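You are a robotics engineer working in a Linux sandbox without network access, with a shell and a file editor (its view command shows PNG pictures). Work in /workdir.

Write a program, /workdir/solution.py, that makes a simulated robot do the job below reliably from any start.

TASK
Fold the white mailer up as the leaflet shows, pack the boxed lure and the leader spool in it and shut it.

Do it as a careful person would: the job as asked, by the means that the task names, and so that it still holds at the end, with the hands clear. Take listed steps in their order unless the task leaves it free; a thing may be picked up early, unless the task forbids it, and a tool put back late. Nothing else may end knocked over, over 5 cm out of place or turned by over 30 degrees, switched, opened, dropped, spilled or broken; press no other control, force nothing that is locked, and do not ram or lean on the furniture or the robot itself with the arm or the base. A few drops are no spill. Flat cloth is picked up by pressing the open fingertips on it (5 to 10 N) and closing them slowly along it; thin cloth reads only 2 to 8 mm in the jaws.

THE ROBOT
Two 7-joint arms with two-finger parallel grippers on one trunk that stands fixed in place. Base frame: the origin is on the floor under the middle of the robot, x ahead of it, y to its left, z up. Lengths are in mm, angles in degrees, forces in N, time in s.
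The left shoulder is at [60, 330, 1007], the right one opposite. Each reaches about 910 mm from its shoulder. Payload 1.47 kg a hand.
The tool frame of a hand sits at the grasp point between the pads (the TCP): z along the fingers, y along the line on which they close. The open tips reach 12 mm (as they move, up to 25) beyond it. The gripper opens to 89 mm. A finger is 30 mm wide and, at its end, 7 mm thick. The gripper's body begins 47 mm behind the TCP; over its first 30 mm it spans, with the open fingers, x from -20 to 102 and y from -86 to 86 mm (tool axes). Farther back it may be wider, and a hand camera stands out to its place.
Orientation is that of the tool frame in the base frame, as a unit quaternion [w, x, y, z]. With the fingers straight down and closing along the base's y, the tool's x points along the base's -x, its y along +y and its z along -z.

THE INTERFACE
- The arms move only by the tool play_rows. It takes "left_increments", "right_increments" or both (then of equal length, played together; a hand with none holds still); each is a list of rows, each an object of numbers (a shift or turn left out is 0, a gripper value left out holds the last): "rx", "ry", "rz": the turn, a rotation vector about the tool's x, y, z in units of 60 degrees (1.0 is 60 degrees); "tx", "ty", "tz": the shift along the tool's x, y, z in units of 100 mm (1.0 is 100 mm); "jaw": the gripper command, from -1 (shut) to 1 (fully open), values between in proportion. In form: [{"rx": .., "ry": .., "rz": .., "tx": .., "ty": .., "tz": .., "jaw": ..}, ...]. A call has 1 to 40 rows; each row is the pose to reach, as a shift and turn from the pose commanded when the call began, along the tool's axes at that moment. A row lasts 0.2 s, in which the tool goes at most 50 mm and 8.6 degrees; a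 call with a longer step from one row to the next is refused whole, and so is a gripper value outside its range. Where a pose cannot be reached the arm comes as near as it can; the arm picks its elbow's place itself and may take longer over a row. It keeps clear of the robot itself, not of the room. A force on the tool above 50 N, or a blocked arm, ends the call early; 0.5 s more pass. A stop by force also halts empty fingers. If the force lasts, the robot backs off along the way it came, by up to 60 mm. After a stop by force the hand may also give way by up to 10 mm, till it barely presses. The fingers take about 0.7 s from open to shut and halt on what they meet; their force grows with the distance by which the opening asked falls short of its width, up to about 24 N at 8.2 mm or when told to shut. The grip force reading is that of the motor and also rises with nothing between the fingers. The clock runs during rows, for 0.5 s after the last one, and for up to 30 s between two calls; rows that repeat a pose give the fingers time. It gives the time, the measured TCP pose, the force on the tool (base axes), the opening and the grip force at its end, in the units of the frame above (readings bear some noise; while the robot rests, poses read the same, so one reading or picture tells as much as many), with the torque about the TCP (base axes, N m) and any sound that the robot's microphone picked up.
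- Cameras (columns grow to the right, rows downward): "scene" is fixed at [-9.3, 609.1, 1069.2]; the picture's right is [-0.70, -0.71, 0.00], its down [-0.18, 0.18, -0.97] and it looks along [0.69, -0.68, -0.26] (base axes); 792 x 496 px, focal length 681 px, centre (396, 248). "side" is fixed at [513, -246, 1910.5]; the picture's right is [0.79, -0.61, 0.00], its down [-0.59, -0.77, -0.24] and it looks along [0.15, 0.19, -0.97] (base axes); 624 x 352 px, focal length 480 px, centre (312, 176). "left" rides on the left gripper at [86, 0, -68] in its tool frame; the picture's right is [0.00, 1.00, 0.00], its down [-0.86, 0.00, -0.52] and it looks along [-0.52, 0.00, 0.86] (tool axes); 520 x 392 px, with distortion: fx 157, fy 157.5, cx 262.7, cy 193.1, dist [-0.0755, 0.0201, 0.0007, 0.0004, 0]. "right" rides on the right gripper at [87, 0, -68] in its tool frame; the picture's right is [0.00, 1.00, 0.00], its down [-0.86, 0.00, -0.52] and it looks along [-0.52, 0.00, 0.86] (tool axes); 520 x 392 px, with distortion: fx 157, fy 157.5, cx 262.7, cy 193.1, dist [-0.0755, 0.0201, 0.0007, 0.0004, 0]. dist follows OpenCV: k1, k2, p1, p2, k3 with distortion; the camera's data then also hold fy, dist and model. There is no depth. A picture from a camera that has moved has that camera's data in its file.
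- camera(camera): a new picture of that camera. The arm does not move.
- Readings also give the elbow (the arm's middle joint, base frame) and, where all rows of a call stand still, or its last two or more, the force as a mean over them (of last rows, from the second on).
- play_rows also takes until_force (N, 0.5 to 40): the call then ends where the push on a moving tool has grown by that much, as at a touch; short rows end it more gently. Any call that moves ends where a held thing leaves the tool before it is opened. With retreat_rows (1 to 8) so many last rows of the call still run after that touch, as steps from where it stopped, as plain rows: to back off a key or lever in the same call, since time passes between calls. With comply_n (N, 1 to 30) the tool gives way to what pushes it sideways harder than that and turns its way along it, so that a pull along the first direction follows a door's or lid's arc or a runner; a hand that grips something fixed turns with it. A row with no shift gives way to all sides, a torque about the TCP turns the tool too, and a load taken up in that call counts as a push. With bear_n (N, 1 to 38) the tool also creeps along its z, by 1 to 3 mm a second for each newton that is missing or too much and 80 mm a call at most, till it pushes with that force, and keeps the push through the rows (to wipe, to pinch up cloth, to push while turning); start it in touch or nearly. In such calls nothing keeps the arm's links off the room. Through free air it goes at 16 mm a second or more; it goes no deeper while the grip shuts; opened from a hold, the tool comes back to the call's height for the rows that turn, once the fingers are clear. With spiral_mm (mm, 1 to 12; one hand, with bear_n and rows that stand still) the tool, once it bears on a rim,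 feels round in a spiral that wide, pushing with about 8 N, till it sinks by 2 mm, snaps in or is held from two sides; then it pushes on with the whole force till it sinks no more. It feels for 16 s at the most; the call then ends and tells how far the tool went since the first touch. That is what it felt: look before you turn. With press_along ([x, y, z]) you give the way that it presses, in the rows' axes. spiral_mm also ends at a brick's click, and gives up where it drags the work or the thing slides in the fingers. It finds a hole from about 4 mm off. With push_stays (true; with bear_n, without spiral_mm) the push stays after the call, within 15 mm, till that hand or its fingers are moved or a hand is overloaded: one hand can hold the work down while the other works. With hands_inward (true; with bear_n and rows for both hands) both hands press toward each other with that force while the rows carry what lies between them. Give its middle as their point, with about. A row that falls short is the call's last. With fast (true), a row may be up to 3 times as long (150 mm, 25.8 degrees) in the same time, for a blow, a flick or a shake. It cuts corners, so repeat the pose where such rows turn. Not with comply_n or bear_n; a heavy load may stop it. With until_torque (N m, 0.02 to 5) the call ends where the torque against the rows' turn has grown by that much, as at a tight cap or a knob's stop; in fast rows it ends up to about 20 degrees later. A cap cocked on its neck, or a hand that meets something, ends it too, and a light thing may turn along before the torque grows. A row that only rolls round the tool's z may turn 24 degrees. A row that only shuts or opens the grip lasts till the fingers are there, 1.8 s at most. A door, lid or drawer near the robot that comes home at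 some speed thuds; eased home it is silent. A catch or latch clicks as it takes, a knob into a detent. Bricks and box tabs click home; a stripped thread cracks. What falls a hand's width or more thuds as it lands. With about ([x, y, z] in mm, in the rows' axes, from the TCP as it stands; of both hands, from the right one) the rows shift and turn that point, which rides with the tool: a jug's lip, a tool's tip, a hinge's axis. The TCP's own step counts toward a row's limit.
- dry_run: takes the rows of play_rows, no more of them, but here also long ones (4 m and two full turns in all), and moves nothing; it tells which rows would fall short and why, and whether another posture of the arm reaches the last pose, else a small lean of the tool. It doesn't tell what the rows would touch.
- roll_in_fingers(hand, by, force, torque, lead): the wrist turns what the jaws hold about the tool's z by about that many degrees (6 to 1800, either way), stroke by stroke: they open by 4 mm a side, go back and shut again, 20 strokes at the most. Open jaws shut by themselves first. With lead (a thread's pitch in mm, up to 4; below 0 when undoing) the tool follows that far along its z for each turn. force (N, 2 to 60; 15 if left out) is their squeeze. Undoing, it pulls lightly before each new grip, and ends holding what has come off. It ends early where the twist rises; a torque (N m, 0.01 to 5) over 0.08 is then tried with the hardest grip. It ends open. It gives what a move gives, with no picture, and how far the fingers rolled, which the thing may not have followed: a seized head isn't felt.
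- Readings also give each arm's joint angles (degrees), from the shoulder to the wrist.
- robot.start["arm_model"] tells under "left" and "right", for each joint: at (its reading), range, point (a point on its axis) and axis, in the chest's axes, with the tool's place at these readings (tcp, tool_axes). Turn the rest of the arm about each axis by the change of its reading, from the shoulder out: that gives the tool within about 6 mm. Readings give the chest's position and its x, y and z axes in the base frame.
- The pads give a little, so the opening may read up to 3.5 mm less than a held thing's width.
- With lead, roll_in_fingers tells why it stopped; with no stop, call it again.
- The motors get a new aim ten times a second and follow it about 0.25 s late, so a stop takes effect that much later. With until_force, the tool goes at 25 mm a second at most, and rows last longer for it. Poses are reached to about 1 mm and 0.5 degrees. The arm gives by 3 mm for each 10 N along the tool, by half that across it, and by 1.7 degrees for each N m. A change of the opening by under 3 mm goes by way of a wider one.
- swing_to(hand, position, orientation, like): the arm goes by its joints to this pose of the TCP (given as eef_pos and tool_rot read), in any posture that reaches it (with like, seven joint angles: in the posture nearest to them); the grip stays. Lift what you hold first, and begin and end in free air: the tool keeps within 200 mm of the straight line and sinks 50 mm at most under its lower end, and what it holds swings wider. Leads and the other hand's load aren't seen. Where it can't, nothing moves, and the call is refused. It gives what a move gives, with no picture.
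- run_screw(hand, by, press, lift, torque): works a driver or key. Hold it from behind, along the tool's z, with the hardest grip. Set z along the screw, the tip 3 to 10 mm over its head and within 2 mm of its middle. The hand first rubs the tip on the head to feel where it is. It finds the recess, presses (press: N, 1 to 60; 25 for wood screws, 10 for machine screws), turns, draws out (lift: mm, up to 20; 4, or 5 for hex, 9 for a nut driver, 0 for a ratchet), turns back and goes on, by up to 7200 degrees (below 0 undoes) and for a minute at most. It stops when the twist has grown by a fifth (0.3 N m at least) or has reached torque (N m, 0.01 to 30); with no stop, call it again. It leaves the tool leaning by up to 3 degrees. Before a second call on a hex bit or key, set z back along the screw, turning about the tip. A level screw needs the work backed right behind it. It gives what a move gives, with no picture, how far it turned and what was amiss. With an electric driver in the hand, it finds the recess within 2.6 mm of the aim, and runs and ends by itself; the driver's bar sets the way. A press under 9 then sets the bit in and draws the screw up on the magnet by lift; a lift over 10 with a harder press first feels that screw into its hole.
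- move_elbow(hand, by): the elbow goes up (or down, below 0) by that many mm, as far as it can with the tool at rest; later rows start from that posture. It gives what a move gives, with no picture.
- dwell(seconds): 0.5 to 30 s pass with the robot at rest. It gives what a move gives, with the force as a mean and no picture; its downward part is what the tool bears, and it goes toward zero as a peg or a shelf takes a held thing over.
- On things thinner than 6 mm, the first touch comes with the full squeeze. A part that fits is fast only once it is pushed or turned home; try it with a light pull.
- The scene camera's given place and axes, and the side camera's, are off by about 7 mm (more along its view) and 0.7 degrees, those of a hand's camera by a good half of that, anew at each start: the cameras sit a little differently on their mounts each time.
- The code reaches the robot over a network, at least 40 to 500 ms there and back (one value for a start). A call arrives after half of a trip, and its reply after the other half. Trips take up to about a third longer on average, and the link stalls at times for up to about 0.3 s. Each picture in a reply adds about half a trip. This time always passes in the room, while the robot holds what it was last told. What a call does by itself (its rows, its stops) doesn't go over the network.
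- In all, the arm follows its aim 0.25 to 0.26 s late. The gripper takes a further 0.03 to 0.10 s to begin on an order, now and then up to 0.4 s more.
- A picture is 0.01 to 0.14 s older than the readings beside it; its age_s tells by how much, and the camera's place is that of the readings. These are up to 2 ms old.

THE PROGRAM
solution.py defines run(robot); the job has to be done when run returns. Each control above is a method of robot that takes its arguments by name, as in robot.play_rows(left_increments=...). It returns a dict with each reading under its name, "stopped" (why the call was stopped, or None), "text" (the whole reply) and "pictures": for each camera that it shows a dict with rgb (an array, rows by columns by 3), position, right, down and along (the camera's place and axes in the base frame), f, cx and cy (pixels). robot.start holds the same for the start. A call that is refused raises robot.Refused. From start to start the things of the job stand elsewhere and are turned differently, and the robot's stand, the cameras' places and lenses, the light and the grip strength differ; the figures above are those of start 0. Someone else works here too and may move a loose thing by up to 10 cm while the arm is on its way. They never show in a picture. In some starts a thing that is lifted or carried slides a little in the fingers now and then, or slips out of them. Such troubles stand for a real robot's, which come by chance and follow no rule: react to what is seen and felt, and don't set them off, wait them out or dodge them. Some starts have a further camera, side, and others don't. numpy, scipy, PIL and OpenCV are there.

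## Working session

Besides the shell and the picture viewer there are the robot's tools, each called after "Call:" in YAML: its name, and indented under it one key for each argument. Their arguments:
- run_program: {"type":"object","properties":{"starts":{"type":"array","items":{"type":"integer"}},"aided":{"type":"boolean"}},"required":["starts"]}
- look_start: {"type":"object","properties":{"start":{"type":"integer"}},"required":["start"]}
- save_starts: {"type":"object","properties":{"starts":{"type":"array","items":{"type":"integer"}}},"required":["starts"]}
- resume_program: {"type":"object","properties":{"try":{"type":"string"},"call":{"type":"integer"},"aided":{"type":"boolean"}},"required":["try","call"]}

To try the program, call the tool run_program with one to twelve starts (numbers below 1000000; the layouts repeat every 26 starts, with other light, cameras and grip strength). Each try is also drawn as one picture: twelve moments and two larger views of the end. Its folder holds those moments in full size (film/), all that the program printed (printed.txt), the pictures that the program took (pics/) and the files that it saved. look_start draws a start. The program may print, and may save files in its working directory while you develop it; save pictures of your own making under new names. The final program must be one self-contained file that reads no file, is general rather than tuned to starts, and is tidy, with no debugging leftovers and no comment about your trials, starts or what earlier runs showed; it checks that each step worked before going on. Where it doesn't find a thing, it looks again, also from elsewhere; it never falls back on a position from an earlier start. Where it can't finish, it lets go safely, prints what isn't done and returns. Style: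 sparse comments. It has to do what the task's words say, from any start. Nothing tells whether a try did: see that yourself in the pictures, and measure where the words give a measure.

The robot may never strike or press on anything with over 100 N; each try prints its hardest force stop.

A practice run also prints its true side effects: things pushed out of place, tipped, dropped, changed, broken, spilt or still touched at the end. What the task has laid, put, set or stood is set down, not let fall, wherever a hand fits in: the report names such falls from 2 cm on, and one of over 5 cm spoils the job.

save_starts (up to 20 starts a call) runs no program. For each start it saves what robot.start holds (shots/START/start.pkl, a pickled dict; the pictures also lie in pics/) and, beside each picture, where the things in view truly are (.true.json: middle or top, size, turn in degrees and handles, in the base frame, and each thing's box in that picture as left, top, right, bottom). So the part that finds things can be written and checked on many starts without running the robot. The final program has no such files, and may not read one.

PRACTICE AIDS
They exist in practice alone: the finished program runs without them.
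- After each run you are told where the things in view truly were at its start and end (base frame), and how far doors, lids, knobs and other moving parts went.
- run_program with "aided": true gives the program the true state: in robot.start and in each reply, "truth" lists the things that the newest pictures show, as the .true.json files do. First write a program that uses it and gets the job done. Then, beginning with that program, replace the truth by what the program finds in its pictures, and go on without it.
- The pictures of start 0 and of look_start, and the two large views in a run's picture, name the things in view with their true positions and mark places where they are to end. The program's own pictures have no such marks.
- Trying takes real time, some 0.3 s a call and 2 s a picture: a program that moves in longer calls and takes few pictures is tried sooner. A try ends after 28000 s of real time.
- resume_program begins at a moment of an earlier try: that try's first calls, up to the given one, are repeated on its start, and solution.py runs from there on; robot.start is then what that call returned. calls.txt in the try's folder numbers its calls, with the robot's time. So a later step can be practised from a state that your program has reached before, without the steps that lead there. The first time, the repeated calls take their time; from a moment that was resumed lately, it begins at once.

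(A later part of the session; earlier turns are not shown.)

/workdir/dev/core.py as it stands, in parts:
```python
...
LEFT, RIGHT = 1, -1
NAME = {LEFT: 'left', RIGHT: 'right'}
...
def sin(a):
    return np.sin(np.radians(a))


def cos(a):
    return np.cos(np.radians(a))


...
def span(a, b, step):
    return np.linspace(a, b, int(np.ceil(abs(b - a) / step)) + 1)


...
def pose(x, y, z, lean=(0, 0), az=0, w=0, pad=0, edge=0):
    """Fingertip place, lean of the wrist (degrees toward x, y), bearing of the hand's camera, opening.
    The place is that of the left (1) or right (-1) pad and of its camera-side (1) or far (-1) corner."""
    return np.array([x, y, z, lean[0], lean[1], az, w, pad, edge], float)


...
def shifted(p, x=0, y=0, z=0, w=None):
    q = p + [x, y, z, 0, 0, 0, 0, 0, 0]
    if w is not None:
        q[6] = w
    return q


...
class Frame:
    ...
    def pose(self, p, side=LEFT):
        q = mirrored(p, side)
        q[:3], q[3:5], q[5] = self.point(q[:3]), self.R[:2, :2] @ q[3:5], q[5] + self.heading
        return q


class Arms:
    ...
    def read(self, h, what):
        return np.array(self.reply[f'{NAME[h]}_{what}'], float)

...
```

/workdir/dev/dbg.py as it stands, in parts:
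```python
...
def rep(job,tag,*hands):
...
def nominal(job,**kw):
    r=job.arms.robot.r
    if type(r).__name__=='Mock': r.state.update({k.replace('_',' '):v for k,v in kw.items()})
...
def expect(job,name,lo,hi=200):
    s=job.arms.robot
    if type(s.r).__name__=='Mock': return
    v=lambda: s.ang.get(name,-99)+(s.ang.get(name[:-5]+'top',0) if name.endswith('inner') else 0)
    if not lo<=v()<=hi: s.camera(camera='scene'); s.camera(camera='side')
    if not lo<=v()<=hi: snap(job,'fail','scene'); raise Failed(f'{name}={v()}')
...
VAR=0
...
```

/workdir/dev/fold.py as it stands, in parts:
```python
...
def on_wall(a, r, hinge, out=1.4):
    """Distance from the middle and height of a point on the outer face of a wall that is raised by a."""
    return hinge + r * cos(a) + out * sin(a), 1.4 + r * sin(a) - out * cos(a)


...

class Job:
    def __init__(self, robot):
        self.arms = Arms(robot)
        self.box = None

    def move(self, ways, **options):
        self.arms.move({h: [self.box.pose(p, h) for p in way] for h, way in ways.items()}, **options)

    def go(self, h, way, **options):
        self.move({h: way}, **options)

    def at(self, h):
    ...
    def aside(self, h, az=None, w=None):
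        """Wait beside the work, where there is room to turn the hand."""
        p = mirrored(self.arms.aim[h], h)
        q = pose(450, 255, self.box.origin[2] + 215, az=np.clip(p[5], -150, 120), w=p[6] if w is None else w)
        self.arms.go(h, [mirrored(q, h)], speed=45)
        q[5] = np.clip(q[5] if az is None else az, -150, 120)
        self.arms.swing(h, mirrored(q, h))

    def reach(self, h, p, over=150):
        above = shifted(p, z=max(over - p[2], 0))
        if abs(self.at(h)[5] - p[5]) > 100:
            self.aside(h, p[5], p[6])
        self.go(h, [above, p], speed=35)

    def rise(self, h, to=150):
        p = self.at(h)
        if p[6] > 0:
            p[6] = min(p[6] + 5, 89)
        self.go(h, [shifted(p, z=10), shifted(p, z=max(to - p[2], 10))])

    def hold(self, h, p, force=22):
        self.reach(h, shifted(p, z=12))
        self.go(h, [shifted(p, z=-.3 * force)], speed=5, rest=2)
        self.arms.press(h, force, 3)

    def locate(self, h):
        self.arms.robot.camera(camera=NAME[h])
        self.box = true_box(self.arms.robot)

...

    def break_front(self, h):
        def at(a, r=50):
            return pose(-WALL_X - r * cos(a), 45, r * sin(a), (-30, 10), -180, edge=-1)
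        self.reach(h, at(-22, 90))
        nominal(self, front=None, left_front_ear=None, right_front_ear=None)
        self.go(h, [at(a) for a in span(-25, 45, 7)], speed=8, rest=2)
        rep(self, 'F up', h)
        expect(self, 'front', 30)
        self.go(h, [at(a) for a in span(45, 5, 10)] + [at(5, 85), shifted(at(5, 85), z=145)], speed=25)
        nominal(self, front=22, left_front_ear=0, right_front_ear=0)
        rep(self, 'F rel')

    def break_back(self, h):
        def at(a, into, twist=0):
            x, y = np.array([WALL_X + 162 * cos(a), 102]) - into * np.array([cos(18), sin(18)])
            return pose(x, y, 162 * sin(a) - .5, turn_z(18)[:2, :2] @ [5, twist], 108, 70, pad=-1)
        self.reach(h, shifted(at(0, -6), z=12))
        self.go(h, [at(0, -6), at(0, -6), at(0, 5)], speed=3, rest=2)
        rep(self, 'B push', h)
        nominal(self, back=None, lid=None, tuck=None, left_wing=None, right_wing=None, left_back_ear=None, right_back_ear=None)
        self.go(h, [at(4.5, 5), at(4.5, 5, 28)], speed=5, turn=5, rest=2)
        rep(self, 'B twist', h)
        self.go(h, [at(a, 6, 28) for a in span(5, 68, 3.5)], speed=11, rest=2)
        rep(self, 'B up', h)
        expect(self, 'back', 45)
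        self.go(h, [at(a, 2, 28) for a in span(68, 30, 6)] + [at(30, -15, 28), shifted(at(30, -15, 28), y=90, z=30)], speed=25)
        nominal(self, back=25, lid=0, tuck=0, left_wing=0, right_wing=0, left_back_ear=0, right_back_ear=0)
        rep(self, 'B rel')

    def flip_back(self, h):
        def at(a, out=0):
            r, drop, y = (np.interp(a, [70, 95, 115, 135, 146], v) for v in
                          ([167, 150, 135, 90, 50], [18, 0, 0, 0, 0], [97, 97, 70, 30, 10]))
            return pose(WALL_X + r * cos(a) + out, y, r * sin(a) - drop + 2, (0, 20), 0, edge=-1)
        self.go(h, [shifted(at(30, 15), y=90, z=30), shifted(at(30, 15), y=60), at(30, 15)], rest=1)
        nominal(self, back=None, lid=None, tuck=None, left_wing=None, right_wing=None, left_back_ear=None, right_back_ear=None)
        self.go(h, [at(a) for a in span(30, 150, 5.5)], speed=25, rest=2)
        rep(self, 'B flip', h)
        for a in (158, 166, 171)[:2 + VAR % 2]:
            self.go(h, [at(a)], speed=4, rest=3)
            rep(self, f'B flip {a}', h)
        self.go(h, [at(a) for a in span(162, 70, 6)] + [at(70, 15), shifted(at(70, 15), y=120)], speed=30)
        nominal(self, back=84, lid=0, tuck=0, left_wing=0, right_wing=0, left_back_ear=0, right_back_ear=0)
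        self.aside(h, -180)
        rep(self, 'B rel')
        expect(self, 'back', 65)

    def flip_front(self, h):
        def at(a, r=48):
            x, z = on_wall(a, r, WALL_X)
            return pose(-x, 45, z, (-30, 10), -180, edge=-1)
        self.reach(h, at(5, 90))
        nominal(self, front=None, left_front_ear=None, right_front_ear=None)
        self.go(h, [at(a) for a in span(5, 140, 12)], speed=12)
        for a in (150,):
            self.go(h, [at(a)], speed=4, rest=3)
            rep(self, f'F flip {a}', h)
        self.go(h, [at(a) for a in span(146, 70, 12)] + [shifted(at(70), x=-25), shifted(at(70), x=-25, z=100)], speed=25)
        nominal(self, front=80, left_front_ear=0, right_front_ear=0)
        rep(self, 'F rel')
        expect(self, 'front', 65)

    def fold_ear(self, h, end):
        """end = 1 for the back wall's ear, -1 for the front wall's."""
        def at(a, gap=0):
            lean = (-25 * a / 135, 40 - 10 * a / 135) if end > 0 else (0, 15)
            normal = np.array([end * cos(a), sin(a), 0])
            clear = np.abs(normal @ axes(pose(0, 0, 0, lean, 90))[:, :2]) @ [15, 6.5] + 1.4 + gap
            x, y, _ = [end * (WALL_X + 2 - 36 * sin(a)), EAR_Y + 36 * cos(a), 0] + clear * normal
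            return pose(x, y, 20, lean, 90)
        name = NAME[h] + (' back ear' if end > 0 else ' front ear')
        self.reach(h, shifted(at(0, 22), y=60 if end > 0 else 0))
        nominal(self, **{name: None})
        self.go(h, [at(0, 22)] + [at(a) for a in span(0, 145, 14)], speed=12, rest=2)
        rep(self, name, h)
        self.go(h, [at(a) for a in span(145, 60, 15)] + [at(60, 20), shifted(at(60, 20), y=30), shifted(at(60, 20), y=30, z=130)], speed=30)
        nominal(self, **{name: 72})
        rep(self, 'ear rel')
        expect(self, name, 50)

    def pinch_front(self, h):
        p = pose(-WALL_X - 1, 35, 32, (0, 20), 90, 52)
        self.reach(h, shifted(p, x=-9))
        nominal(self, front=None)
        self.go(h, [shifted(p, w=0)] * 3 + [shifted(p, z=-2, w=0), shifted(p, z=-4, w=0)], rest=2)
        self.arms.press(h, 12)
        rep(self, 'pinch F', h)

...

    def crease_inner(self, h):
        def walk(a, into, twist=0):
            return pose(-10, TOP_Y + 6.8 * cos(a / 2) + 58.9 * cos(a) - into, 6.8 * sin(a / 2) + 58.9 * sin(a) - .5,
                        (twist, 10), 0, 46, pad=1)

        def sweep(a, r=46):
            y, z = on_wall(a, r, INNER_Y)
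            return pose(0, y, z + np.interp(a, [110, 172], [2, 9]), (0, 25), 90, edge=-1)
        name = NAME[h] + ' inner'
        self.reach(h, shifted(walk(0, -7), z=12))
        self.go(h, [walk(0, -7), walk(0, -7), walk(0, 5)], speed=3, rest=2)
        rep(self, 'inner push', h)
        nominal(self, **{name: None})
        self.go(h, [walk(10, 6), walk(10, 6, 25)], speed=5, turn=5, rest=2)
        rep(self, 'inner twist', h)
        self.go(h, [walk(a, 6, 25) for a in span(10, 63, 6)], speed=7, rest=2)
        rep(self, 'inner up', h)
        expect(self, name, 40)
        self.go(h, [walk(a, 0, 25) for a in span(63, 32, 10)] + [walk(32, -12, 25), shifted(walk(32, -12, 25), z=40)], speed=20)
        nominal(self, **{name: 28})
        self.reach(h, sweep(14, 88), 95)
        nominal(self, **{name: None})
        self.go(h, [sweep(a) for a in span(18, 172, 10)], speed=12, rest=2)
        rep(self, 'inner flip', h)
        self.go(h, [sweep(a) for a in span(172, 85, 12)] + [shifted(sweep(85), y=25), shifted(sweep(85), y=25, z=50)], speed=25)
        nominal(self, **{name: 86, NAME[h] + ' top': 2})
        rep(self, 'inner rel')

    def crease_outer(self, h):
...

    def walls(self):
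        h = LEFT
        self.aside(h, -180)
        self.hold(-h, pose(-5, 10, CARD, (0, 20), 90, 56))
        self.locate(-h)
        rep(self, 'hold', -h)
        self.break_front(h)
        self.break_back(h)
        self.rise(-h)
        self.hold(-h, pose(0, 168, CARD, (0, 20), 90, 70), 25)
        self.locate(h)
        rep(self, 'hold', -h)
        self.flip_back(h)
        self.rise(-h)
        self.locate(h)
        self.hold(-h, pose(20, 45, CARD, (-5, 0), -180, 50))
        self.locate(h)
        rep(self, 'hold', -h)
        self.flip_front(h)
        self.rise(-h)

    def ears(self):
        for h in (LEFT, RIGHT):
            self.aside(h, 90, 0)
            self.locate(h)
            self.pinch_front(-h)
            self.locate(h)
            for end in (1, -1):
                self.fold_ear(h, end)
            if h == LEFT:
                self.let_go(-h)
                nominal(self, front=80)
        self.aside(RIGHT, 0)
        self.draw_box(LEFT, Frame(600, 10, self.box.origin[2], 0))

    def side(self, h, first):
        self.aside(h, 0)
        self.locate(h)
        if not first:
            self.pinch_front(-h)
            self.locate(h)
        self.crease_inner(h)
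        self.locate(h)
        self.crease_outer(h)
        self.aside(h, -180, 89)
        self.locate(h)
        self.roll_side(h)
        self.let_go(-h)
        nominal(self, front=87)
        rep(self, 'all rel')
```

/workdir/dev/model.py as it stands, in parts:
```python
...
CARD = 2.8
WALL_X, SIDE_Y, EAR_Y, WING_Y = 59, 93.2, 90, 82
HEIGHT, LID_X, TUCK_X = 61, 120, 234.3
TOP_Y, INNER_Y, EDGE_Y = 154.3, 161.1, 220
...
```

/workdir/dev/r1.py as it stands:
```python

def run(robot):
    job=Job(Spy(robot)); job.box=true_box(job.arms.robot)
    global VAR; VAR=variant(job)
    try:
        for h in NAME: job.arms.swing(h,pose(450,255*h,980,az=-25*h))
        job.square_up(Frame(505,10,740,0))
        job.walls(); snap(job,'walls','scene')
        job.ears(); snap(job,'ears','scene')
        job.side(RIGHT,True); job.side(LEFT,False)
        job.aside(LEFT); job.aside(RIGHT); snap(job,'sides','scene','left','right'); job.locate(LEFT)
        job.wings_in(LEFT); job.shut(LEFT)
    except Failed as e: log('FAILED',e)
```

View /tmp/v.png

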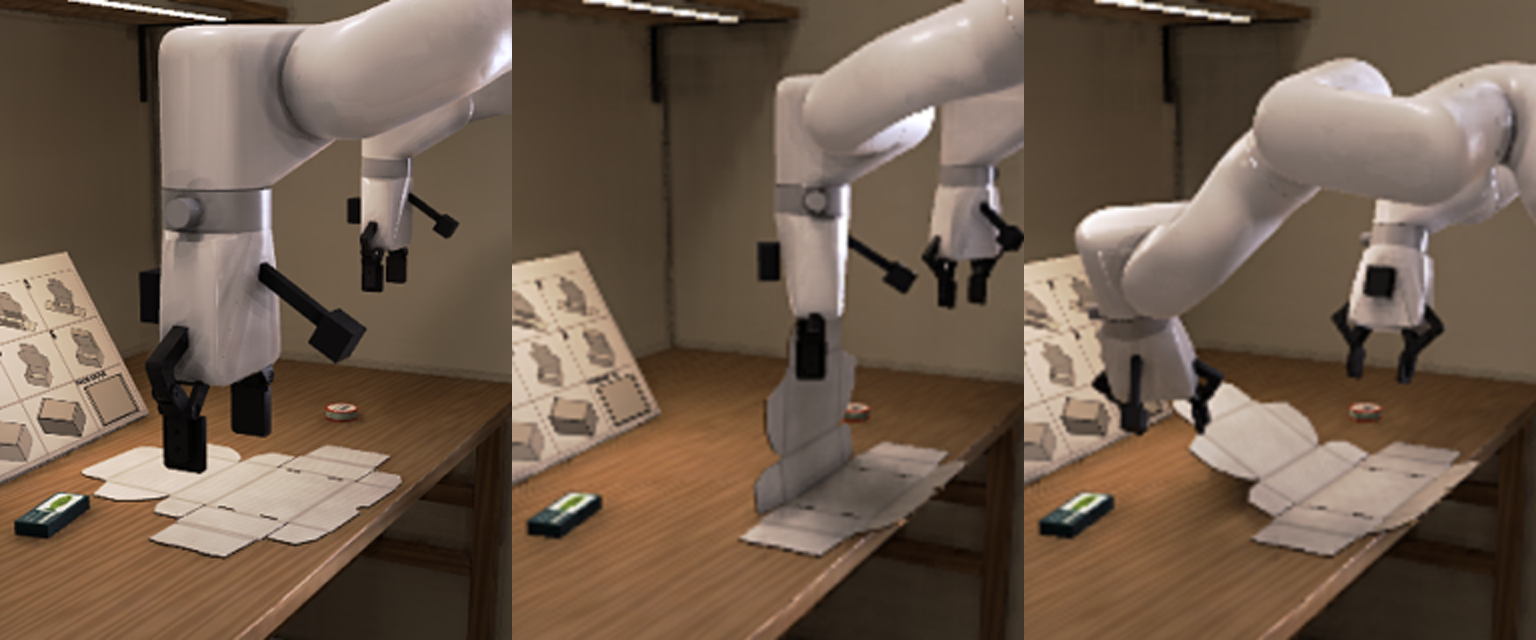

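```bash
cd /workdir/dev; python3 - <<'E'
s=open('fold.py').read()
s=s.replace("""        self.rise(-h)
        self.locate(h)
        self.hold(-h, pose(20, 45, CARD, (-5, 0), -180, 50))
        self.locate(h)
        rep(self, 'hold', -h)
        self.flip_front(h)""","""        self.locate(h)
        self.flip_front(h)""")
s=s.replace("nominal(self, back=84, lid=0,","nominal(self, back=88, lid=8,")
s=s.replace("for a in (158, 166, 171)[:2 + VAR % 2]:","for a in (160, 169):")
open('fold.py','w').write(s)
E
./mk fold.py shut.py r1.py; timeout 200 python3 mock.py "(505,10,740,0)" 2>&1 | head -50 | cut -c1-200
```

```text
F up: l.sing=9 l.cam-table=-23 l.link-table=-16 l.body-table=-3
F rel: l.sing=9
B push: l.stretch=42
hold: r.link-table=11
B flip: r.link-table=11
B flip 160: r.link-table=11
B flip 169: r.link-table=11
B rel: r.link-table=11
F flip 150: r.link-table=11 l.sing=5
F rel: l.sing=5 r.link-table=11
left back ear: l.link-lw=2 l.body-lw=4
ear rel: l.link-lw=3 l.body-lw=2
right back ear: r.link-rw=2 r.body-rw=4
ear rel: r.link-rw=3 r.body-rw=2
inner up: r.body-rw=-1
inner flip: r.body-rw=-1
pinch inner: r.cam-rw=5
outer up: r.cam-rw=-1 r.cam-L=1 r.cam-T=2
outer rel: r.cam-T=3 r.cam-L=2 r.cam-rw=2
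outer raised: r.link-rw=3 r.body-rw=2 r.tip-rbe=1
outer rel: r.tip-rbe=1 r.link-rw=3 r.body-rw=2
side 90: r.j7=-13 r.back-rw=-1 r.back-L=-1 r.back-T=-1 HANDS=21
grip (58, 22, 55): r.j7=-7 r.back-L=-1 r.back-T=-1 r.back-rw=-1 HANDS=27
grip (48, 10, 48): r.j7=-2 r.back-L=2 r.back-T=1 r.back-rw=2
grip (38, 0, 42): r.tip-rbe=2
grip (26, 0, 34): r.tip-rbe=2
grip (13, 0, 28): r.tip-rbe=2
push 5: r.tip-rbe=2
push 6: r.tip-rbe=-1
inner up: l.body-lw=-1
inner flip: l.body-lw=-1
pinch inner: l.cam-lw=5
outer up: l.cam-lw=-1 l.cam-L=1 l.cam-T=2
outer rel: l.cam-T=3 l.cam-L=2 l.cam-lw=2
outer raised: l.link-lw=3 l.body-lw=2 l.tip-lbe=1
outer rel: l.tip-lbe=1 l.link-lw=3 l.body-lw=2
side 90: l.j7=-15 l.back-lw=-1 l.back-L=-1 l.back-T=-1 HANDS=21
grip (58, 22, 55): l.j7=-9 l.back-L=-1 l.back-T=-1 l.back-lw=-1 HANDS=27
grip (48, 10, 48): l.j7=-4 l.back-L=2 l.back-T=1 l.back-lw=2
grip (38, 0, 42): l.tip-lbe=2
grip (26, 0, 34): l.tip-lbe=2
grip (13, 0, 28): l.tip-lbe=2
push 5: l.tip-lbe=2
push 6: l.tip-lbe=-1
T broken: r.stretch=36
wing rolled: l.body-T=-1
steady: r.tip-ro=0 r.tip-ri=-1 r.tip-rfe=-0 r.tip-rbe=2
wings rel: r.tip-rfe=-0 r.tip-rbe=2 r.tip-ro=0 r.tip-ri=-1
before shut: r.tip-rfe=-0 r.tip-rbe=2 r.tip-ro=0 r.tip-ri=-1 l.sing=11
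tuck 50: r.tip-rfe=-0 r.tip-rbe=2 r.tip-ro=0 r.tip-ri=-1
```

```bash
cd /workdir/dev; cp fold.py fold_v4.py; python3 - <<'E'
s=open('fold.py').read()
a=s.index("    def crease_inner(self, h):"); b=s.index("    def walls(self):")
s=s[:a]+'''    def break_side(self, h):
        def at(a, into, twist=0):
            r = EDGE_Y - SIDE_Y
            return pose(-10, SIDE_Y + r * cos(a) - into, r * sin(a) - .5, (twist, 10), 0, 46, pad=1)
        name = NAME[h] + ' outer'
        self.reach(h, shifted(at(0, -7), z=12))
        self.go(h, [at(0, -7), at(0, -7), at(0, 5)], speed=3, rest=2)
        rep(self, 'side push', h)
        nominal(self, **{NAME[h] + k: None for k in (' inner', ' top', ' outer')})
        self.go(h, [at(5, 6), at(5, 6, TW)], speed=5, turn=5, rest=2)
        rep(self, 'side twist', h)
        for a, b in ((5, 30), (30, 58)):
            self.go(h, [at(k, 6, TW) for k in span(a, b, 4)], speed=9, rest=2)
            rep(self, f'side up {b}', h)
        self.go(h, [at(a, 0, TW) for a in span(58, 24, 7)] + [at(24, -15, TW), shifted(at(24, -15, TW), z=50)], speed=20)
        nominal(self, **{name: 20, NAME[h] + ' top': 3, NAME[h] + ' inner': 3})
        rep(self, 'side rel')
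        expect(self, name, 12)

    def roll_side(self, h):
        def lift(a, r=112):
            return pose(-12, *on_wall(a, r, SIDE_Y), (0, np.interp(a, [50, 90], [30, 15])), 90, edge=-1)

        def roll(a, r=46):
            top = 90 + min(a, 98)
            y, z = on_wall(90 + a, r, SIDE_Y + 6.8 * cos(top))
            lean, edge = np.interp(a, [0, 70, 110, 160], [15, 8, 0, -5]), np.interp(a, [70, 105], [-1, 1])
            return pose(-12, y, z + HEIGHT + 6.8 * sin(top), (0, lean), 90, edge=edge)
        self.reach(h, lift(12, 150), 110)
        nominal(self, **{NAME[h] + k: None for k in (' inner', ' top', ' outer')})
        self.go(h, [lift(a) for a in span(14, 88, 7)], speed=14, rest=2)
        rep(self, 'side 88', h, -h)
        nominal(self, **{NAME[h] + k: 90 for k in (' front ear', ' back ear')})
        for a, b in ((0, 45), (45, 90), (90, 120), (120, 140), (140, 158)):
            self.go(h, [roll(k, np.interp(k, [120, 155], [46, 50])) for k in span(a, b, 9)], speed=8, rest=2)
            rep(self, f'roll {b}', h, -h)
        p = roll(158, 50)
        for k in range(1, 8):
            self.go(h, [shifted(p, y=3.5 * k, z=min(k, 4) * (.25 + VAR // 2 % 2))], speed=3, rest=3)
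            rep(self, f'push {k}', h, -h)
        self.go(h, [shifted(p, y=8, z=4)], rest=2)
        rep(self, 'back', h, -h)
        nominal(self, **{NAME[h] + k: 90 for k in (' inner', ' top', ' outer')})
        self.rise(h)
        rep(self, 'side rel')
        expect(self, NAME[h] + ' outer', 80)

'''+s[b:]
s=s.replace("""        self.crease_inner(h)
        self.locate(h)
        self.crease_outer(h)
        self.aside(h, -180, 89)
""","""        self.break_side(h)
""")
s=s.replace("class Job:","TW = 25\n\n\nclass Job:")
s=s.replace("for a in (160, 169):","for a in (165,):")
s=s.replace("span(5, 68, 3.5)","span(5, 62, 3.5)").replace("span(68, 30, 6)","span(62, 30, 6)")
s=s.replace("expect(self, 'back', 45)","expect(self, 'back', 40)")
s=s.replace("p = pose(-WALL_X - 1, 35, 32, (0, 20), 90, 52)","p = pose(-WALL_X - 1, 38, 32, (0, 24), 90, 52)")
s=s.replace("back=88, lid=8","back=86, lid=7")
open('fold.py','w').write(s)
E
./mk fold.py shut.py r1.py; timeout 200 python3 mock.py "(505,10,740,0)" 2>&1 | sed -n 11,45p | cut -c1-200; sed -i 's/^TW = 25/TW = -25/' fold.py;./mk fold.py shut.py r1.py; timeout 200 python3 mock.py "(505,10,740,0)" 2>&1 | grep "^side" | cut -c1-200
```

```text
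ear rel: l.link-lw=5
right back ear: r.link-rw=6
ear rel: r.link-rw=5
side up 30: r.body-rw=4
side up 58: r.body-rw=1
side rel: r.body-rw=3
roll 120: HANDS=10
roll 140: HANDS=9
roll 158: HANDS=13
push 1: HANDS=21
push 2: HANDS=25
push 3: HANDS=28
back: HANDS=29
side rel: HANDS=29
all rel: HANDS=28
side up 30: l.body-lw=4
side up 58: l.body-lw=1
side rel: l.body-lw=3
roll 120: HANDS=10
roll 140: HANDS=9
roll 158: HANDS=13
push 1: HANDS=21
push 2: HANDS=25
push 3: HANDS=28
back: HANDS=29
side rel: HANDS=29
all rel: HANDS=28
T broken: r.stretch=36
wing rolled: l.body-T=5
steady: r.tip-ro=0 r.tip-ri=-1 r.tip-rfe=-0 r.back-T=2 r.tip-rbe=1
wings rel: r.back-T=2 r.tip-rfe=-0 r.tip-rbe=1 r.tip-ro=0 r.tip-ri=-1
before shut: r.back-T=2 r.tip-rfe=-0 r.tip-rbe=1 r.tip-ro=0 r.tip-ri=-1 l.sing=11
tuck 50: r.back-T=2 r.tip-rfe=-0 r.tip-rbe=1 r.tip-ro=0 r.tip-ri=-1
tuck 80: r.tip-rfe=-0 r.tip-rbe=1 r.tip-ro=0 r.tip-ri=-1
tuck 112: r.tip-rfe=-0 r.tip-rbe=1 r.tip-ro=0 r.tip-ri=-1
side twist: r.sing=1
side up 30: r.sing=0
side up 58: r.sing=3
side rel: r.sing=2
side rel: HANDS=29
side twist: l.sing=0
side up 30: l.sing=0
side up 58: l.sing=3
side rel: l.sing=3
side rel: HANDS=29
```

```bash
cd /workdir/dev; python3 - <<'E'
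s=open('fold.py').read()
s=s.replace("TW = -25","TW = 25").replace("pose(-10, SIDE_Y + r * cos(a) - into, r * sin(a) - .5, (twist, 10), 0, 46, pad=1)","pose(-18, SIDE_Y + r * cos(a) - into, r * sin(a) - .5, (twist, 10 + a / 6), 0, 46, pad=1)")
s=s.replace("np.interp(a, [0, 70, 110, 160], [15, 8, 0, -5])","np.interp(a, [0, 135, 158], [15, 8, 2])")
s=s.replace("shifted(p, y=3.5 * k, z=min(k, 4) * (.25 + VAR // 2 % 2))]","shifted(p, y=3.5 * k, z=min(k, 4) * (.25 + VAR // 2 % 2)) - [0, 0, 0, 0, .8 * k, 0, 0, 0, 0]]")
s=s.replace("p = pose(-WALL_X - 1, 38, 32, (0, 24), 90, 52)","p = pose(-WALL_X - 1, 40, 32, (0, 30), 90, 52)")
open('fold.py','w').write(s)
E
./mk fold.py shut.py r1.py; timeout 200 python3 mock.py "(505,10,740,0)" 2>&1 | sed -n 8,26p | cut -c1-200
```

```text
F flip 150: r.link-table=11 l.sing=5
F rel: l.sing=5 r.link-table=11
left back ear: l.link-lw=6
ear rel: l.link-lw=5
right back ear: r.link-rw=6
ear rel: r.link-rw=5
pinch F: r.link-rt=4 r.link-ri=4
side push: r.link-rt=4 r.link-ri=4
side twist: r.link-rt=4 r.link-ri=4
side up 30: r.link-rt=4 r.link-ri=4
side up 58: r.link-rt=4 r.link-ri=4
side rel: r.link-rt=4 r.link-ri=4
side 88: r.link-rt=4 r.link-ri=4
roll 45: r.link-rt=4 r.link-ri=4
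roll 90: r.link-rt=4 r.link-ri=4
roll 120: r.link-rt=4 r.link-ri=4
roll 140: r.link-rt=4 r.link-ri=4
roll 158: r.link-rt=4 r.link-ri=4
push 1: r.link-rt=4 r.link-ri=4
```

```bash
cd /workdir/dev; sed -i 's/p = pose(-WALL_X - 1, 40, 32, (0, 30), 90, 52)/p = pose(-WALL_X - 1, 37, 36, (0, 28), 90, 52)/' fold.py; ./mk fold.py shut.py r1.py; timeout 200 python3 mock.py "(505,10,740,0)" 2>&1 | sed -n 12,22p | cut -c1-200
```

```text
right back ear: r.link-rw=6
ear rel: r.link-rw=5
T broken: r.stretch=36
wing rolled: l.body-T=5
steady: r.tip-ro=0 r.tip-ri=-1 r.tip-rfe=-0 r.back-T=2 r.tip-rbe=1
wings rel: r.back-T=2 r.tip-rfe=-0 r.tip-rbe=1 r.tip-ro=0 r.tip-ri=-1
before shut: r.back-T=2 r.tip-rfe=-0 r.tip-rbe=1 r.tip-ro=0 r.tip-ri=-1 l.sing=11
tuck 50: r.back-T=2 r.tip-rfe=-0 r.tip-rbe=1 r.tip-ro=0 r.tip-ri=-1
tuck 80: r.tip-rfe=-0 r.tip-rbe=1 r.tip-ro=0 r.tip-ri=-1
tuck 112: r.tip-rfe=-0 r.tip-rbe=1 r.tip-ro=0 r.tip-ri=-1
across: r.tip-rfe=-0 r.tip-rbe=1 r.tip-ro=0 r.tip-ri=-1
```

Call:
run_program:
  starts: [23,13]
  aided: true

```text
start 23: the program ran to its end; ended at 102 s after 41 calls; force stops 0; side effects: mailer right inner is still touched; picture: runs/038_start23/film.png
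truly, at the start (base frame, mm): white mailer middle [572.0, 48.0, 741.0], turned -94.0 degrees; boxed lure middle [781.0, 262.0, 749.0], turned 99.0 degrees; white mailer inside top [576.0, 47.0, 743.0], turned -94.0 degrees; leader spool middle [652.0, -338.0, 748.0], turned 86.0 degrees; white mailer right inner wall middle [557.0, -143.0, 741.0], turned to 0.0 degrees (shut 90.0, open 0.0); white mailer right wall top middle [559.0, -110.0, 741.0], turned to 0.0 degrees (shut 90.0, open 0.0); white mailer right outer wall middle [562.0, -76.0, 741.0], turned to -0.0 degrees (shut 90.0, open 0.0); white mailer right back ear middle [651.0, -75.0, 741.0], turned to 0.0 degrees (shut 90.0, open 0.0); white mailer right front ear middle [475.0, -61.0, 741.0], turned to -0.0 degrees (shut 90.0, open 0.0); white mailer right lid wing middle [741.0, -70.0, 741.0], turned to 0.0 degrees (shut 90.0, open 0.0); white mailer back wall middle [661.0, 41.0, 741.0], turned to -0.0 degrees (shut 90.0, open 0.0); white mailer front wall middle [483.0, 55.0, 741.0], turned to 0.0 degrees (shut 90.0, open 0.0); white mailer lid middle [749.0, 34.0, 741.0], turned to -0.0 degrees (shut 90.0, open 0.0)
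truly, at the end (base frame, mm): white mailer middle [499.0, 3.0, 742.0], turned -90.0 degrees; boxed lure middle [781.0, 262.0, 749.0], turned 99.0 degrees; white mailer inside top [503.0, 3.0, 743.0], turned -90.0 degrees; leader spool middle [652.0, -338.0, 748.0], turned 86.0 degrees; white mailer right wall top middle [499.0, -155.0, 741.0], turned to -0.6 degrees (shut 90.0, open 0.0); white mailer right inner wall middle [499.0, -189.0, 741.0], turned to 0.7 degrees (shut 90.0, open 0.0); white mailer right outer wall middle [499.0, -121.0, 742.0], turned to -0.0 degrees (shut 90.0, open 0.0); white mailer right back ear middle [586.0, -113.0, 751.0], turned to 0.0 degrees (shut 90.0, open 0.0); white mailer right front ear middle [413.0, -114.0, 752.0], turned to 0.0 degrees (shut 90.0, open 0.0); white mailer right lid wing middle [670.0, -102.0, 783.0], turned to 0.0 degrees (shut 90.0, open 0.0); white mailer back wall middle [587.0, 3.0, 751.0], turned to 18.7 degrees (shut 90.0, open 0.0); white mailer front wall middle [411.0, 2.0, 752.0], turned to 21.3 degrees (shut 90.0, open 0.0); white mailer lid middle [669.0, 3.0, 783.0], turned to 3.2 degrees (shut 90.0, open 0.0); white mailer left inner wall middle [498.0, 194.0, 742.0], turned to -0.0 degrees (shut 90.0, open 0.0); white mailer left wall top middle [498.0, 160.0, 742.0], turned to 0.1 degrees (shut 90.0, open 0.0); white mailer left front ear middle [412.0, 118.0, 752.0], turned to 0.0 degrees (shut 90.0, open 0.0)
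truly, parts that move: white mailer right inner wall turns from 90 (shut) to 0 (open) degrees: 0 at the start, 0 to 0.7 on the way, 0.7 at the end; white mailer right wall top turns from 90 (shut) to 0 (open) degrees: 0 at the start, -0.6 to 0.2 on the way, -0.6 at the end; white mailer right outer wall turns from 90 (shut) to 0 (open) degrees: -0 at the start, -0 to -0 on the way, -0 at the end; white mailer right back ear turns from 90 (shut) to 0 (open) degrees: 0 at the start, 0 to 0 on the way, 0 at the end; white mailer right front ear turns from 90 (shut) to 0 (open) degrees: -0 at the start, -0 to -0 on the way, 0 at the end; white mailer right lid wing turns from 90 (shut) to 0 (open) degrees: 0 at the start, 0 to 0 on the way, 0 at the end; white mailer back wall turns from 90 (shut) to 0 (open) degrees: -0 at the start, -0 to 51 on the way, 18.7 at the end; white mailer front wall turns from 90 (shut) to 0 (open) degrees: 0 at the start, 0 to 47.4 on the way, 21.3 at the end

start 13: the program ran to its end; ended at 107 s after 46 calls; force stops 0; side effects: mailer right inner is still touched; picture: runs/038_start13/film.png
truly, at the start (base frame, mm): white mailer middle [567.0, 23.0, 741.0], turned -93.0 degrees; boxed lure middle [791.0, 298.0, 749.0], turned -120.0 degrees; white mailer inside top [571.0, 23.0, 743.0], turned -93.0 degrees; leader spool middle [745.0, -188.0, 748.0], turned -41.0 degrees
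truly, at the end (base frame, mm): white mailer middle [504.0, 9.0, 742.0], turned -90.0 degrees; boxed lure middle [791.0, 298.0, 749.0], turned -120.0 degrees; white mailer inside top [508.0, 9.0, 743.0], turned -90.0 degrees; leader spool middle [745.0, -188.0, 748.0], turned -41.0 degrees; white mailer right wall top middle [503.0, -149.0, 741.0], turned to -0.6 degrees (shut 90.0, open 0.0); white mailer right inner wall middle [503.0, -183.0, 741.0], turned to 0.7 degrees (shut 90.0, open 0.0); white mailer right outer wall middle [503.0, -115.0, 742.0], turned to -0.0 degrees (shut 90.0, open 0.0); white mailer right front ear middle [417.0, -107.0, 752.0], turned to 0.0 degrees (shut 90.0, open 0.0); white mailer right back ear middle [589.0, -108.0, 752.0], turned to 0.0 degrees (shut 90.0, open 0.0); white mailer right lid wing middle [674.0, -97.0, 784.0], turned to 0.1 degrees (shut 90.0, open 0.0); white mailer front wall middle [416.0, 9.0, 752.0], turned to 20.8 degrees (shut 90.0, open 0.0); white mailer back wall middle [591.0, 8.0, 752.0], turned to 20.8 degrees (shut 90.0, open 0.0); white mailer lid middle [673.0, 8.0, 784.0], turned to 0.3 degrees (shut 90.0, open 0.0); white mailer left inner wall middle [505.0, 200.0, 742.0], turned to 0.0 degrees (shut 90.0, open 0.0); white mailer left wall top middle [504.0, 166.0, 742.0], turned to 0.1 degrees (shut 90.0, open 0.0); white mailer left front ear middle [418.0, 125.0, 752.0], turned to 0.0 degrees (shut 90.0, open 0.0)
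truly, parts that move: white mailer left front ear turns from 90 (shut) to 0 (open) degrees: -0 at the start, -0 to -0 on the way, 0 at the end; white mailer left inner wall turns from 90 (shut) to 0 (open) degrees: 0 at the start, 0 to 0 on the way, 0 at the end; white mailer left wall top turns from 90 (shut) to 0 (open) degrees: 0 at the start, 0 to 0.1 on the way, 0.1 at the end; white mailer left outer wall turns from 90 (shut) to 0 (open) degrees: -0 at the start, -0 to 0.1 on the way, 0.1 at the end; white mailer front wall turns from 90 (shut) to 0 (open) degrees: 0 at the start, 0 to 46.5 on the way, 20.8 at the end; white mailer left back ear turns from 90 (shut) to 0 (open) degrees: 0 at the start, 0 to 0 on the way, 0 at the end; white mailer back wall turns from 90 (shut) to 0 (open) degrees: -0 at the start, -0 to 55.7 on the way, 20.8 at the end; white mailer left lid wing turns from 90 (shut) to 0 (open) degrees: 0 at the start, 0 to 8.2 on the way, 1.4 at the end
```

```bash
cd /workdir; ./lg 9; tail -5 runs/038*23/elbow.txt | cut -c1-100
```

```text
== runs/038_start13
[27] B push: lF[ 9.2  2.1 -0.7] w72
[28] B twist: lF[ 5.4  1.2 -0.1] w71 B=4 L=3
[29] B up: lF[ 2.2 -0.1  0.8] w70 B=56 lw=8 L=12
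[30] B rel: B=21 lw=1 L=0
[37] hold: rF[-3.6 -0.5 25.2] w74 M[503, 9, 742, 0, 0]
[39] B flip: lF[-0.  -0.1 -0.2] w0
[40] B flip 165: lF[ 0.2 -0.1 -0. ] w0
[43] B rel:
FAILED back=20.8
== runs/038_start23
[22] B push: lF[ 7.7  1.1 -0.3] w71
[23] B twist: lF[ 5.3  2.4 -0.2] w71 B=2 L=2
[24] B up: lF[2.7 3.1 2.6] w71 B=51 L=16 lw=14
[25] B rel: B=19 L=3 lw=1
[32] hold: rF[-4.7 -0.1 24.9] w74 M[498, 3, 742, 0, 0]
[34] B flip: lF[ 0.1  0.3 -0.2] w0
[35] B flip 165: lF[ 0.  -0.1 -0.1] w0
[38] B rel:
FAILED back=18.7
34 e[ 259  322 1227] t[528  21 790] j[ -7  33  38 116  -3  27  27] | e[ 204 -300 1267] t[ 499 -170  
35 e[ 262  320 1223] t[523  21 778] j[ -6  34  37 117  -4  25  27] | e[ 204 -300 1267] t[ 499 -170  
36 e[ 244  395 1233] t[644 228 904] j[-30  32  41  95  -1  57   6] | e[ 204 -300 1267] t[ 499 -170  
37 e[  27  263 1292] t[449 255 980] j[-35 -19  41 129  14  65  -1] | e[ 204 -300 1267] t[ 499 -170  
38 e[  38  338 1304] t[449 254 980] j[  14  -14   -3  129    0   64 -138] | e[ 204 -300 1267] t[ 499
```

```bash
cd /workdir/dev; python3 - <<'E'
s=open('fold.py').read()
s=s.replace("[shifted(at(30, 15), y=90, z=30), shifted(at(30, 15), y=60), at(30, 15)]","[shifted(at(17, 15), y=90, z=50), shifted(at(17, 15), y=60), at(17, 15)]")
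s=s.replace("span(30, 150, 5.5)","span(17, 150, 5.5)").replace("span(5, 62, 3.5)","span(5, 64, 3.5)").replace("span(62, 30, 6)","span(64, 30, 6)")
s=s.replace("nominal(self, back=25,","nominal(self, back=22,")
open('fold.py','w').write(s)
E
./mk fold.py shut.py r1.py; timeout 200 python3 mock.py "(505,10,740,0)" 2>&1 | sed -n 1,8p | cut -c1-200
```

```text
F up: l.sing=9 l.cam-table=-23 l.link-table=-16 l.body-table=-3
F rel: l.sing=9
B push: l.stretch=42
hold: r.link-table=11
B flip: r.link-table=11 l.stretch=50
B flip 165: r.link-table=11
B rel: r.link-table=11
F flip 150: r.link-table=11 l.sing=5
```

Call:
run_program:
  starts: [23,13]
  aided: true

```text
start 23: the program ran to its end; ended at 122 s after 51 calls; force stops 0; side effects: mailer right inner is still touched; picture: runs/039_start23/film.png
truly, at the start (base frame, mm): white mailer middle [572.0, 48.0, 741.0], turned -94.0 degrees; boxed lure middle [781.0, 262.0, 749.0], turned 99.0 degrees; white mailer inside top [576.0, 47.0, 743.0], turned -94.0 degrees; leader spool middle [652.0, -338.0, 748.0], turned 86.0 degrees; white mailer right inner wall middle [557.0, -143.0, 741.0], turned to 0.0 degrees (shut 90.0, open 0.0); white mailer right wall top middle [559.0, -110.0, 741.0], turned to 0.0 degrees (shut 90.0, open 0.0); white mailer right outer wall middle [562.0, -76.0, 741.0], turned to -0.0 degrees (shut 90.0, open 0.0); white mailer right back ear middle [651.0, -75.0, 741.0], turned to 0.0 degrees (shut 90.0, open 0.0); white mailer right front ear middle [475.0, -61.0, 741.0], turned to -0.0 degrees (shut 90.0, open 0.0); white mailer right lid wing middle [741.0, -70.0, 741.0], turned to 0.0 degrees (shut 90.0, open 0.0); white mailer back wall middle [661.0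, 41.0, 741.0], turned to -0.0 degrees (shut 90.0, open 0.0); white mailer front wall middle [483.0, 55.0, 741.0], turned to 0.0 degrees (shut 90.0, open 0.0); white mailer lid middle [749.0, 34.0, 741.0], turned to -0.0 degrees (shut 90.0, open 0.0)
truly, at the end (base frame, mm): white mailer middle [552.0, 6.0, 742.0], turned -102.0 degrees; boxed lure middle [781.0, 262.0, 749.0], turned 99.0 degrees; white mailer inside top [555.0, 6.0, 743.0], turned -102.0 degrees; leader spool middle [652.0, -338.0, 748.0], turned 86.0 degrees; white mailer right inner wall middle [513.0, -181.0, 741.0], turned to 0.7 degrees (shut 90.0, open 0.0); white mailer right wall top middle [520.0, -148.0, 741.0], turned to -0.5 degrees (shut 90.0, open 0.0); white mailer right outer wall middle [527.0, -115.0, 742.0], turned to -0.1 degrees (shut 90.0, open 0.0); white mailer right back ear middle [596.0, -121.0, 769.0], turned to -8.4 degrees (shut 90.0, open 0.0); white mailer right front ear middle [446.0, -91.0, 756.0], turned to -0.1 degrees (shut 90.0, open 0.0); white mailer right lid wing middle [614.0, -113.0, 858.0], turned to 0.0 degrees (shut 90.0, open 0.0); white mailer front wall middle [468.0, 23.0, 757.0], turned to 29.8 degrees (shut 90.0, open 0.0); white mailer back wall middle [616.0, -7.0, 771.0], turned to 76.8 degrees (shut 90.0, open 0.0); white mailer left front ear middle [492.0, 137.0, 756.0], turned to 0.0 degrees (shut 90.0, open 0.0); white mailer lid middle [635.0, -11.0, 857.0], turned to 1.0 degrees (shut 90.0, open 0.0); white mailer left outer wall middle [576.0, 128.0, 742.0], turned to 0.1 degrees (shut 90.0, open 0.0); white mailer tuck flap middle [652.0, -14.0, 939.0], turned to -0.0 degrees (shut 90.0, open 0.0)
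truly, parts that move: white mailer right inner wall turns from 90 (shut) to 0 (open) degrees: 0 at the start, 0 to 1.1 on the way, 0.7 at the end; white mailer right wall top turns from 90 (shut) to 0 (open) degrees: 0 at the start, -0.8 to 1.4 on the way, -0.5 at the end; white mailer right outer wall turns from 90 (shut) to 0 (open) degrees: -0 at the start, -0.1 to 2.2 on the way, -0.1 at the end; white mailer right back ear turns from 90 (shut) to 0 (open) degrees: 0 at the start, -21.6 to 0 on the way, -8.4 at the end; white mailer right front ear turns from 90 (shut) to 0 (open) degrees: -0 at the start, -0.1 to -0 on the way, -0.1 at the end; white mailer right lid wing turns from 90 (shut) to 0 (open) degrees: 0 at the start, 0 to 0 on the way, 0 at the end; white mailer back wall turns from 90 (shut) to 0 (open) degrees: -0 at the start, -0 to 146.8 on the way, 76.8 at the end; white mailer front wall turns from 90 (shut) to 0 (open) degrees: 0 at the start, 0 to 58.6 on the way, 29.8 at the end

start 13: the program ran to its end; ended at 121 s after 51 calls; force stops 0; side effects: mailer right inner is still touched; picture: runs/039_start13/film.png
truly, at the start (base frame, mm): white mailer middle [567.0, 23.0, 741.0], turned -93.0 degrees; boxed lure middle [791.0, 298.0, 749.0], turned -120.0 degrees; white mailer inside top [571.0, 23.0, 743.0], turned -93.0 degrees; leader spool middle [745.0, -188.0, 748.0], turned -41.0 degrees
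truly, at the end (base frame, mm): white mailer middle [549.0, 4.0, 742.0], turned -103.0 degrees; boxed lure middle [791.0, 298.0, 749.0], turned -120.0 degrees; white mailer inside top [553.0, 3.0, 743.0], turned -103.0 degrees; leader spool middle [745.0, -188.0, 748.0], turned -41.0 degrees; white mailer right wall top middle [514.0, -151.0, 741.0], turned to -0.3 degrees (shut 90.0, open 0.0); white mailer right inner wall middle [507.0, -183.0, 741.0], turned to 0.7 degrees (shut 90.0, open 0.0); white mailer right outer wall middle [522.0, -117.0, 742.0], turned to -0.5 degrees (shut 90.0, open 0.0); white mailer right back ear middle [591.0, -125.0, 769.0], turned to -7.6 degrees (shut 90.0, open 0.0); white mailer right front ear middle [441.0, -91.0, 756.0], turned to -0.2 degrees (shut 90.0, open 0.0); white mailer right lid wing middle [610.0, -117.0, 858.0], turned to 0.0 degrees (shut 90.0, open 0.0); white mailer front wall middle [465.0, 22.0, 757.0], turned to 29.7 degrees (shut 90.0, open 0.0); white mailer back wall middle [613.0, -11.0, 771.0], turned to 76.3 degrees (shut 90.0, open 0.0); white mailer left front ear middle [492.0, 135.0, 756.0], turned to -0.0 degrees (shut 90.0, open 0.0); white mailer lid middle [633.0, -15.0, 857.0], turned to 1.0 degrees (shut 90.0, open 0.0); white mailer left outer wall middle [576.0, 125.0, 742.0], turned to 0.3 degrees (shut 90.0, open 0.0); white mailer tuck flap middle [651.0, -19.0, 939.0], turned to -0.0 degrees (shut 90.0, open 0.0)
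truly, parts that move: white mailer left front ear turns from 90 (shut) to 0 (open) degrees: -0 at the start, -0 to -0 on the way, -0 at the end; white mailer left inner wall turns from 90 (shut) to 0 (open) degrees: 0 at the start, 0 to 0 on the way, -0 at the end; white mailer left wall top turns from 90 (shut) to 0 (open) degrees: 0 at the start, 0 to 0.1 on the way, 0 at the end; white mailer left outer wall turns from 90 (shut) to 0 (open) degrees: -0 at the start, -0 to 0.3 on the way, 0.3 at the end; white mailer front wall turns from 90 (shut) to 0 (open) degrees: 0 at the start, 0 to 58.5 on the way, 29.7 at the end; white mailer left back ear turns from 90 (shut) to 0 (open) degrees: 0 at the start, -20.3 to 0 on the way, -7.6 at the end; white mailer back wall turns from 90 (shut) to 0 (open) degrees: -0 at the start, -0 to 146.3 on the way, 76.3 at the end; white mailer left lid wing turns from 90 (shut) to 0 (open) degrees: 0 at the start, 0 to 8.9 on the way, 1.4 at the end
```

```bash
cd /workdir/dev; python3 - <<'E'
s=open('fold.py').read()
a=s.index("    def break_front(self, h):"); b=s.index("    def break_back(self, h):")
s=s[:a]+'''    def fold_front(self, h):
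        def at(a, r=49):
            x, z = on_wall(a, r, WALL_X)
            return pose(-x, 45, z, (-30, 10), -180, edge=-1)
        self.reach(h, at(-22, 90))
        nominal(self, front=None, left_front_ear=None, right_front_ear=None)
        self.go(h, [at(a) for a in span(-25, 45, 7)], speed=8, rest=2)
        rep(self, 'F up', h)
        expect(self, 'front', 30)
        self.go(h, [at(a) for a in span(45, 150, 10)], speed=10, rest=3)
        rep(self, 'F flip', h)
        self.go(h, [at(a) for a in span(146, 66, 12)] + [shifted(at(66), x=-25), shifted(at(66), x=-25, z=100)], speed=25)
        nominal(self, front=76, left_front_ear=0, right_front_ear=0)
        rep(self, 'F rel')
        expect(self, 'front', 65)

'''+s[b:]
a=s.index("    def flip_front(self, h):"); b=s.index("    def fold_ear(self")
s=s[:a]+s[b:]
a=s.index("    def walls(self):"); b=s.index("    def ears(self):")
s=s[:a]+'''    def walls(self):
        h = LEFT
        self.aside(h, -180)
        self.hold(-h, pose(20, 45, CARD, (-5, 0), -180, 50))
        self.locate(-h)
        rep(self, 'hold', -h)
        self.fold_front(h)
        self.locate(h)
        self.break_back(h)
        self.rise(-h)
        self.hold(-h, pose(0, 168, CARD, (0, 20), 90, 70), 25)
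        self.locate(h)
        rep(self, 'hold', -h)
        self.flip_back(h)
        self.rise(-h)

'''+s[b:]
s=s.replace("for a in (165,):","for a in (160, 168):").replace("""        self.aside(h, -180)
        rep(self, 'B rel')""","""        rep(self, 'B rel')""")
open('fold.py','w').write(s)
E
./mk fold.py shut.py r1.py; timeout 200 python3 mock.py "(505,10,740,0)" 2>&1 | sed -n 1,14p | cut -c1-200
```

```text
F up: l.sing=9 l.cam-table=-23 l.link-table=-16 l.body-table=-2
F flip: l.sing=5 HANDS=25
F rel: l.sing=5 HANDS=25
B push: r.cam-F=1 l.stretch=42
B twist: r.cam-F=1
B up: r.cam-F=1
B rel: r.cam-F=1
hold: r.cam-F=3 r.link-table=11
B flip: r.link-table=11 l.stretch=50
B flip 160: r.link-table=11
B flip 168: r.link-table=11
B rel: r.link-table=11
left back ear: l.link-lw=6
ear rel: l.link-lw=5
```

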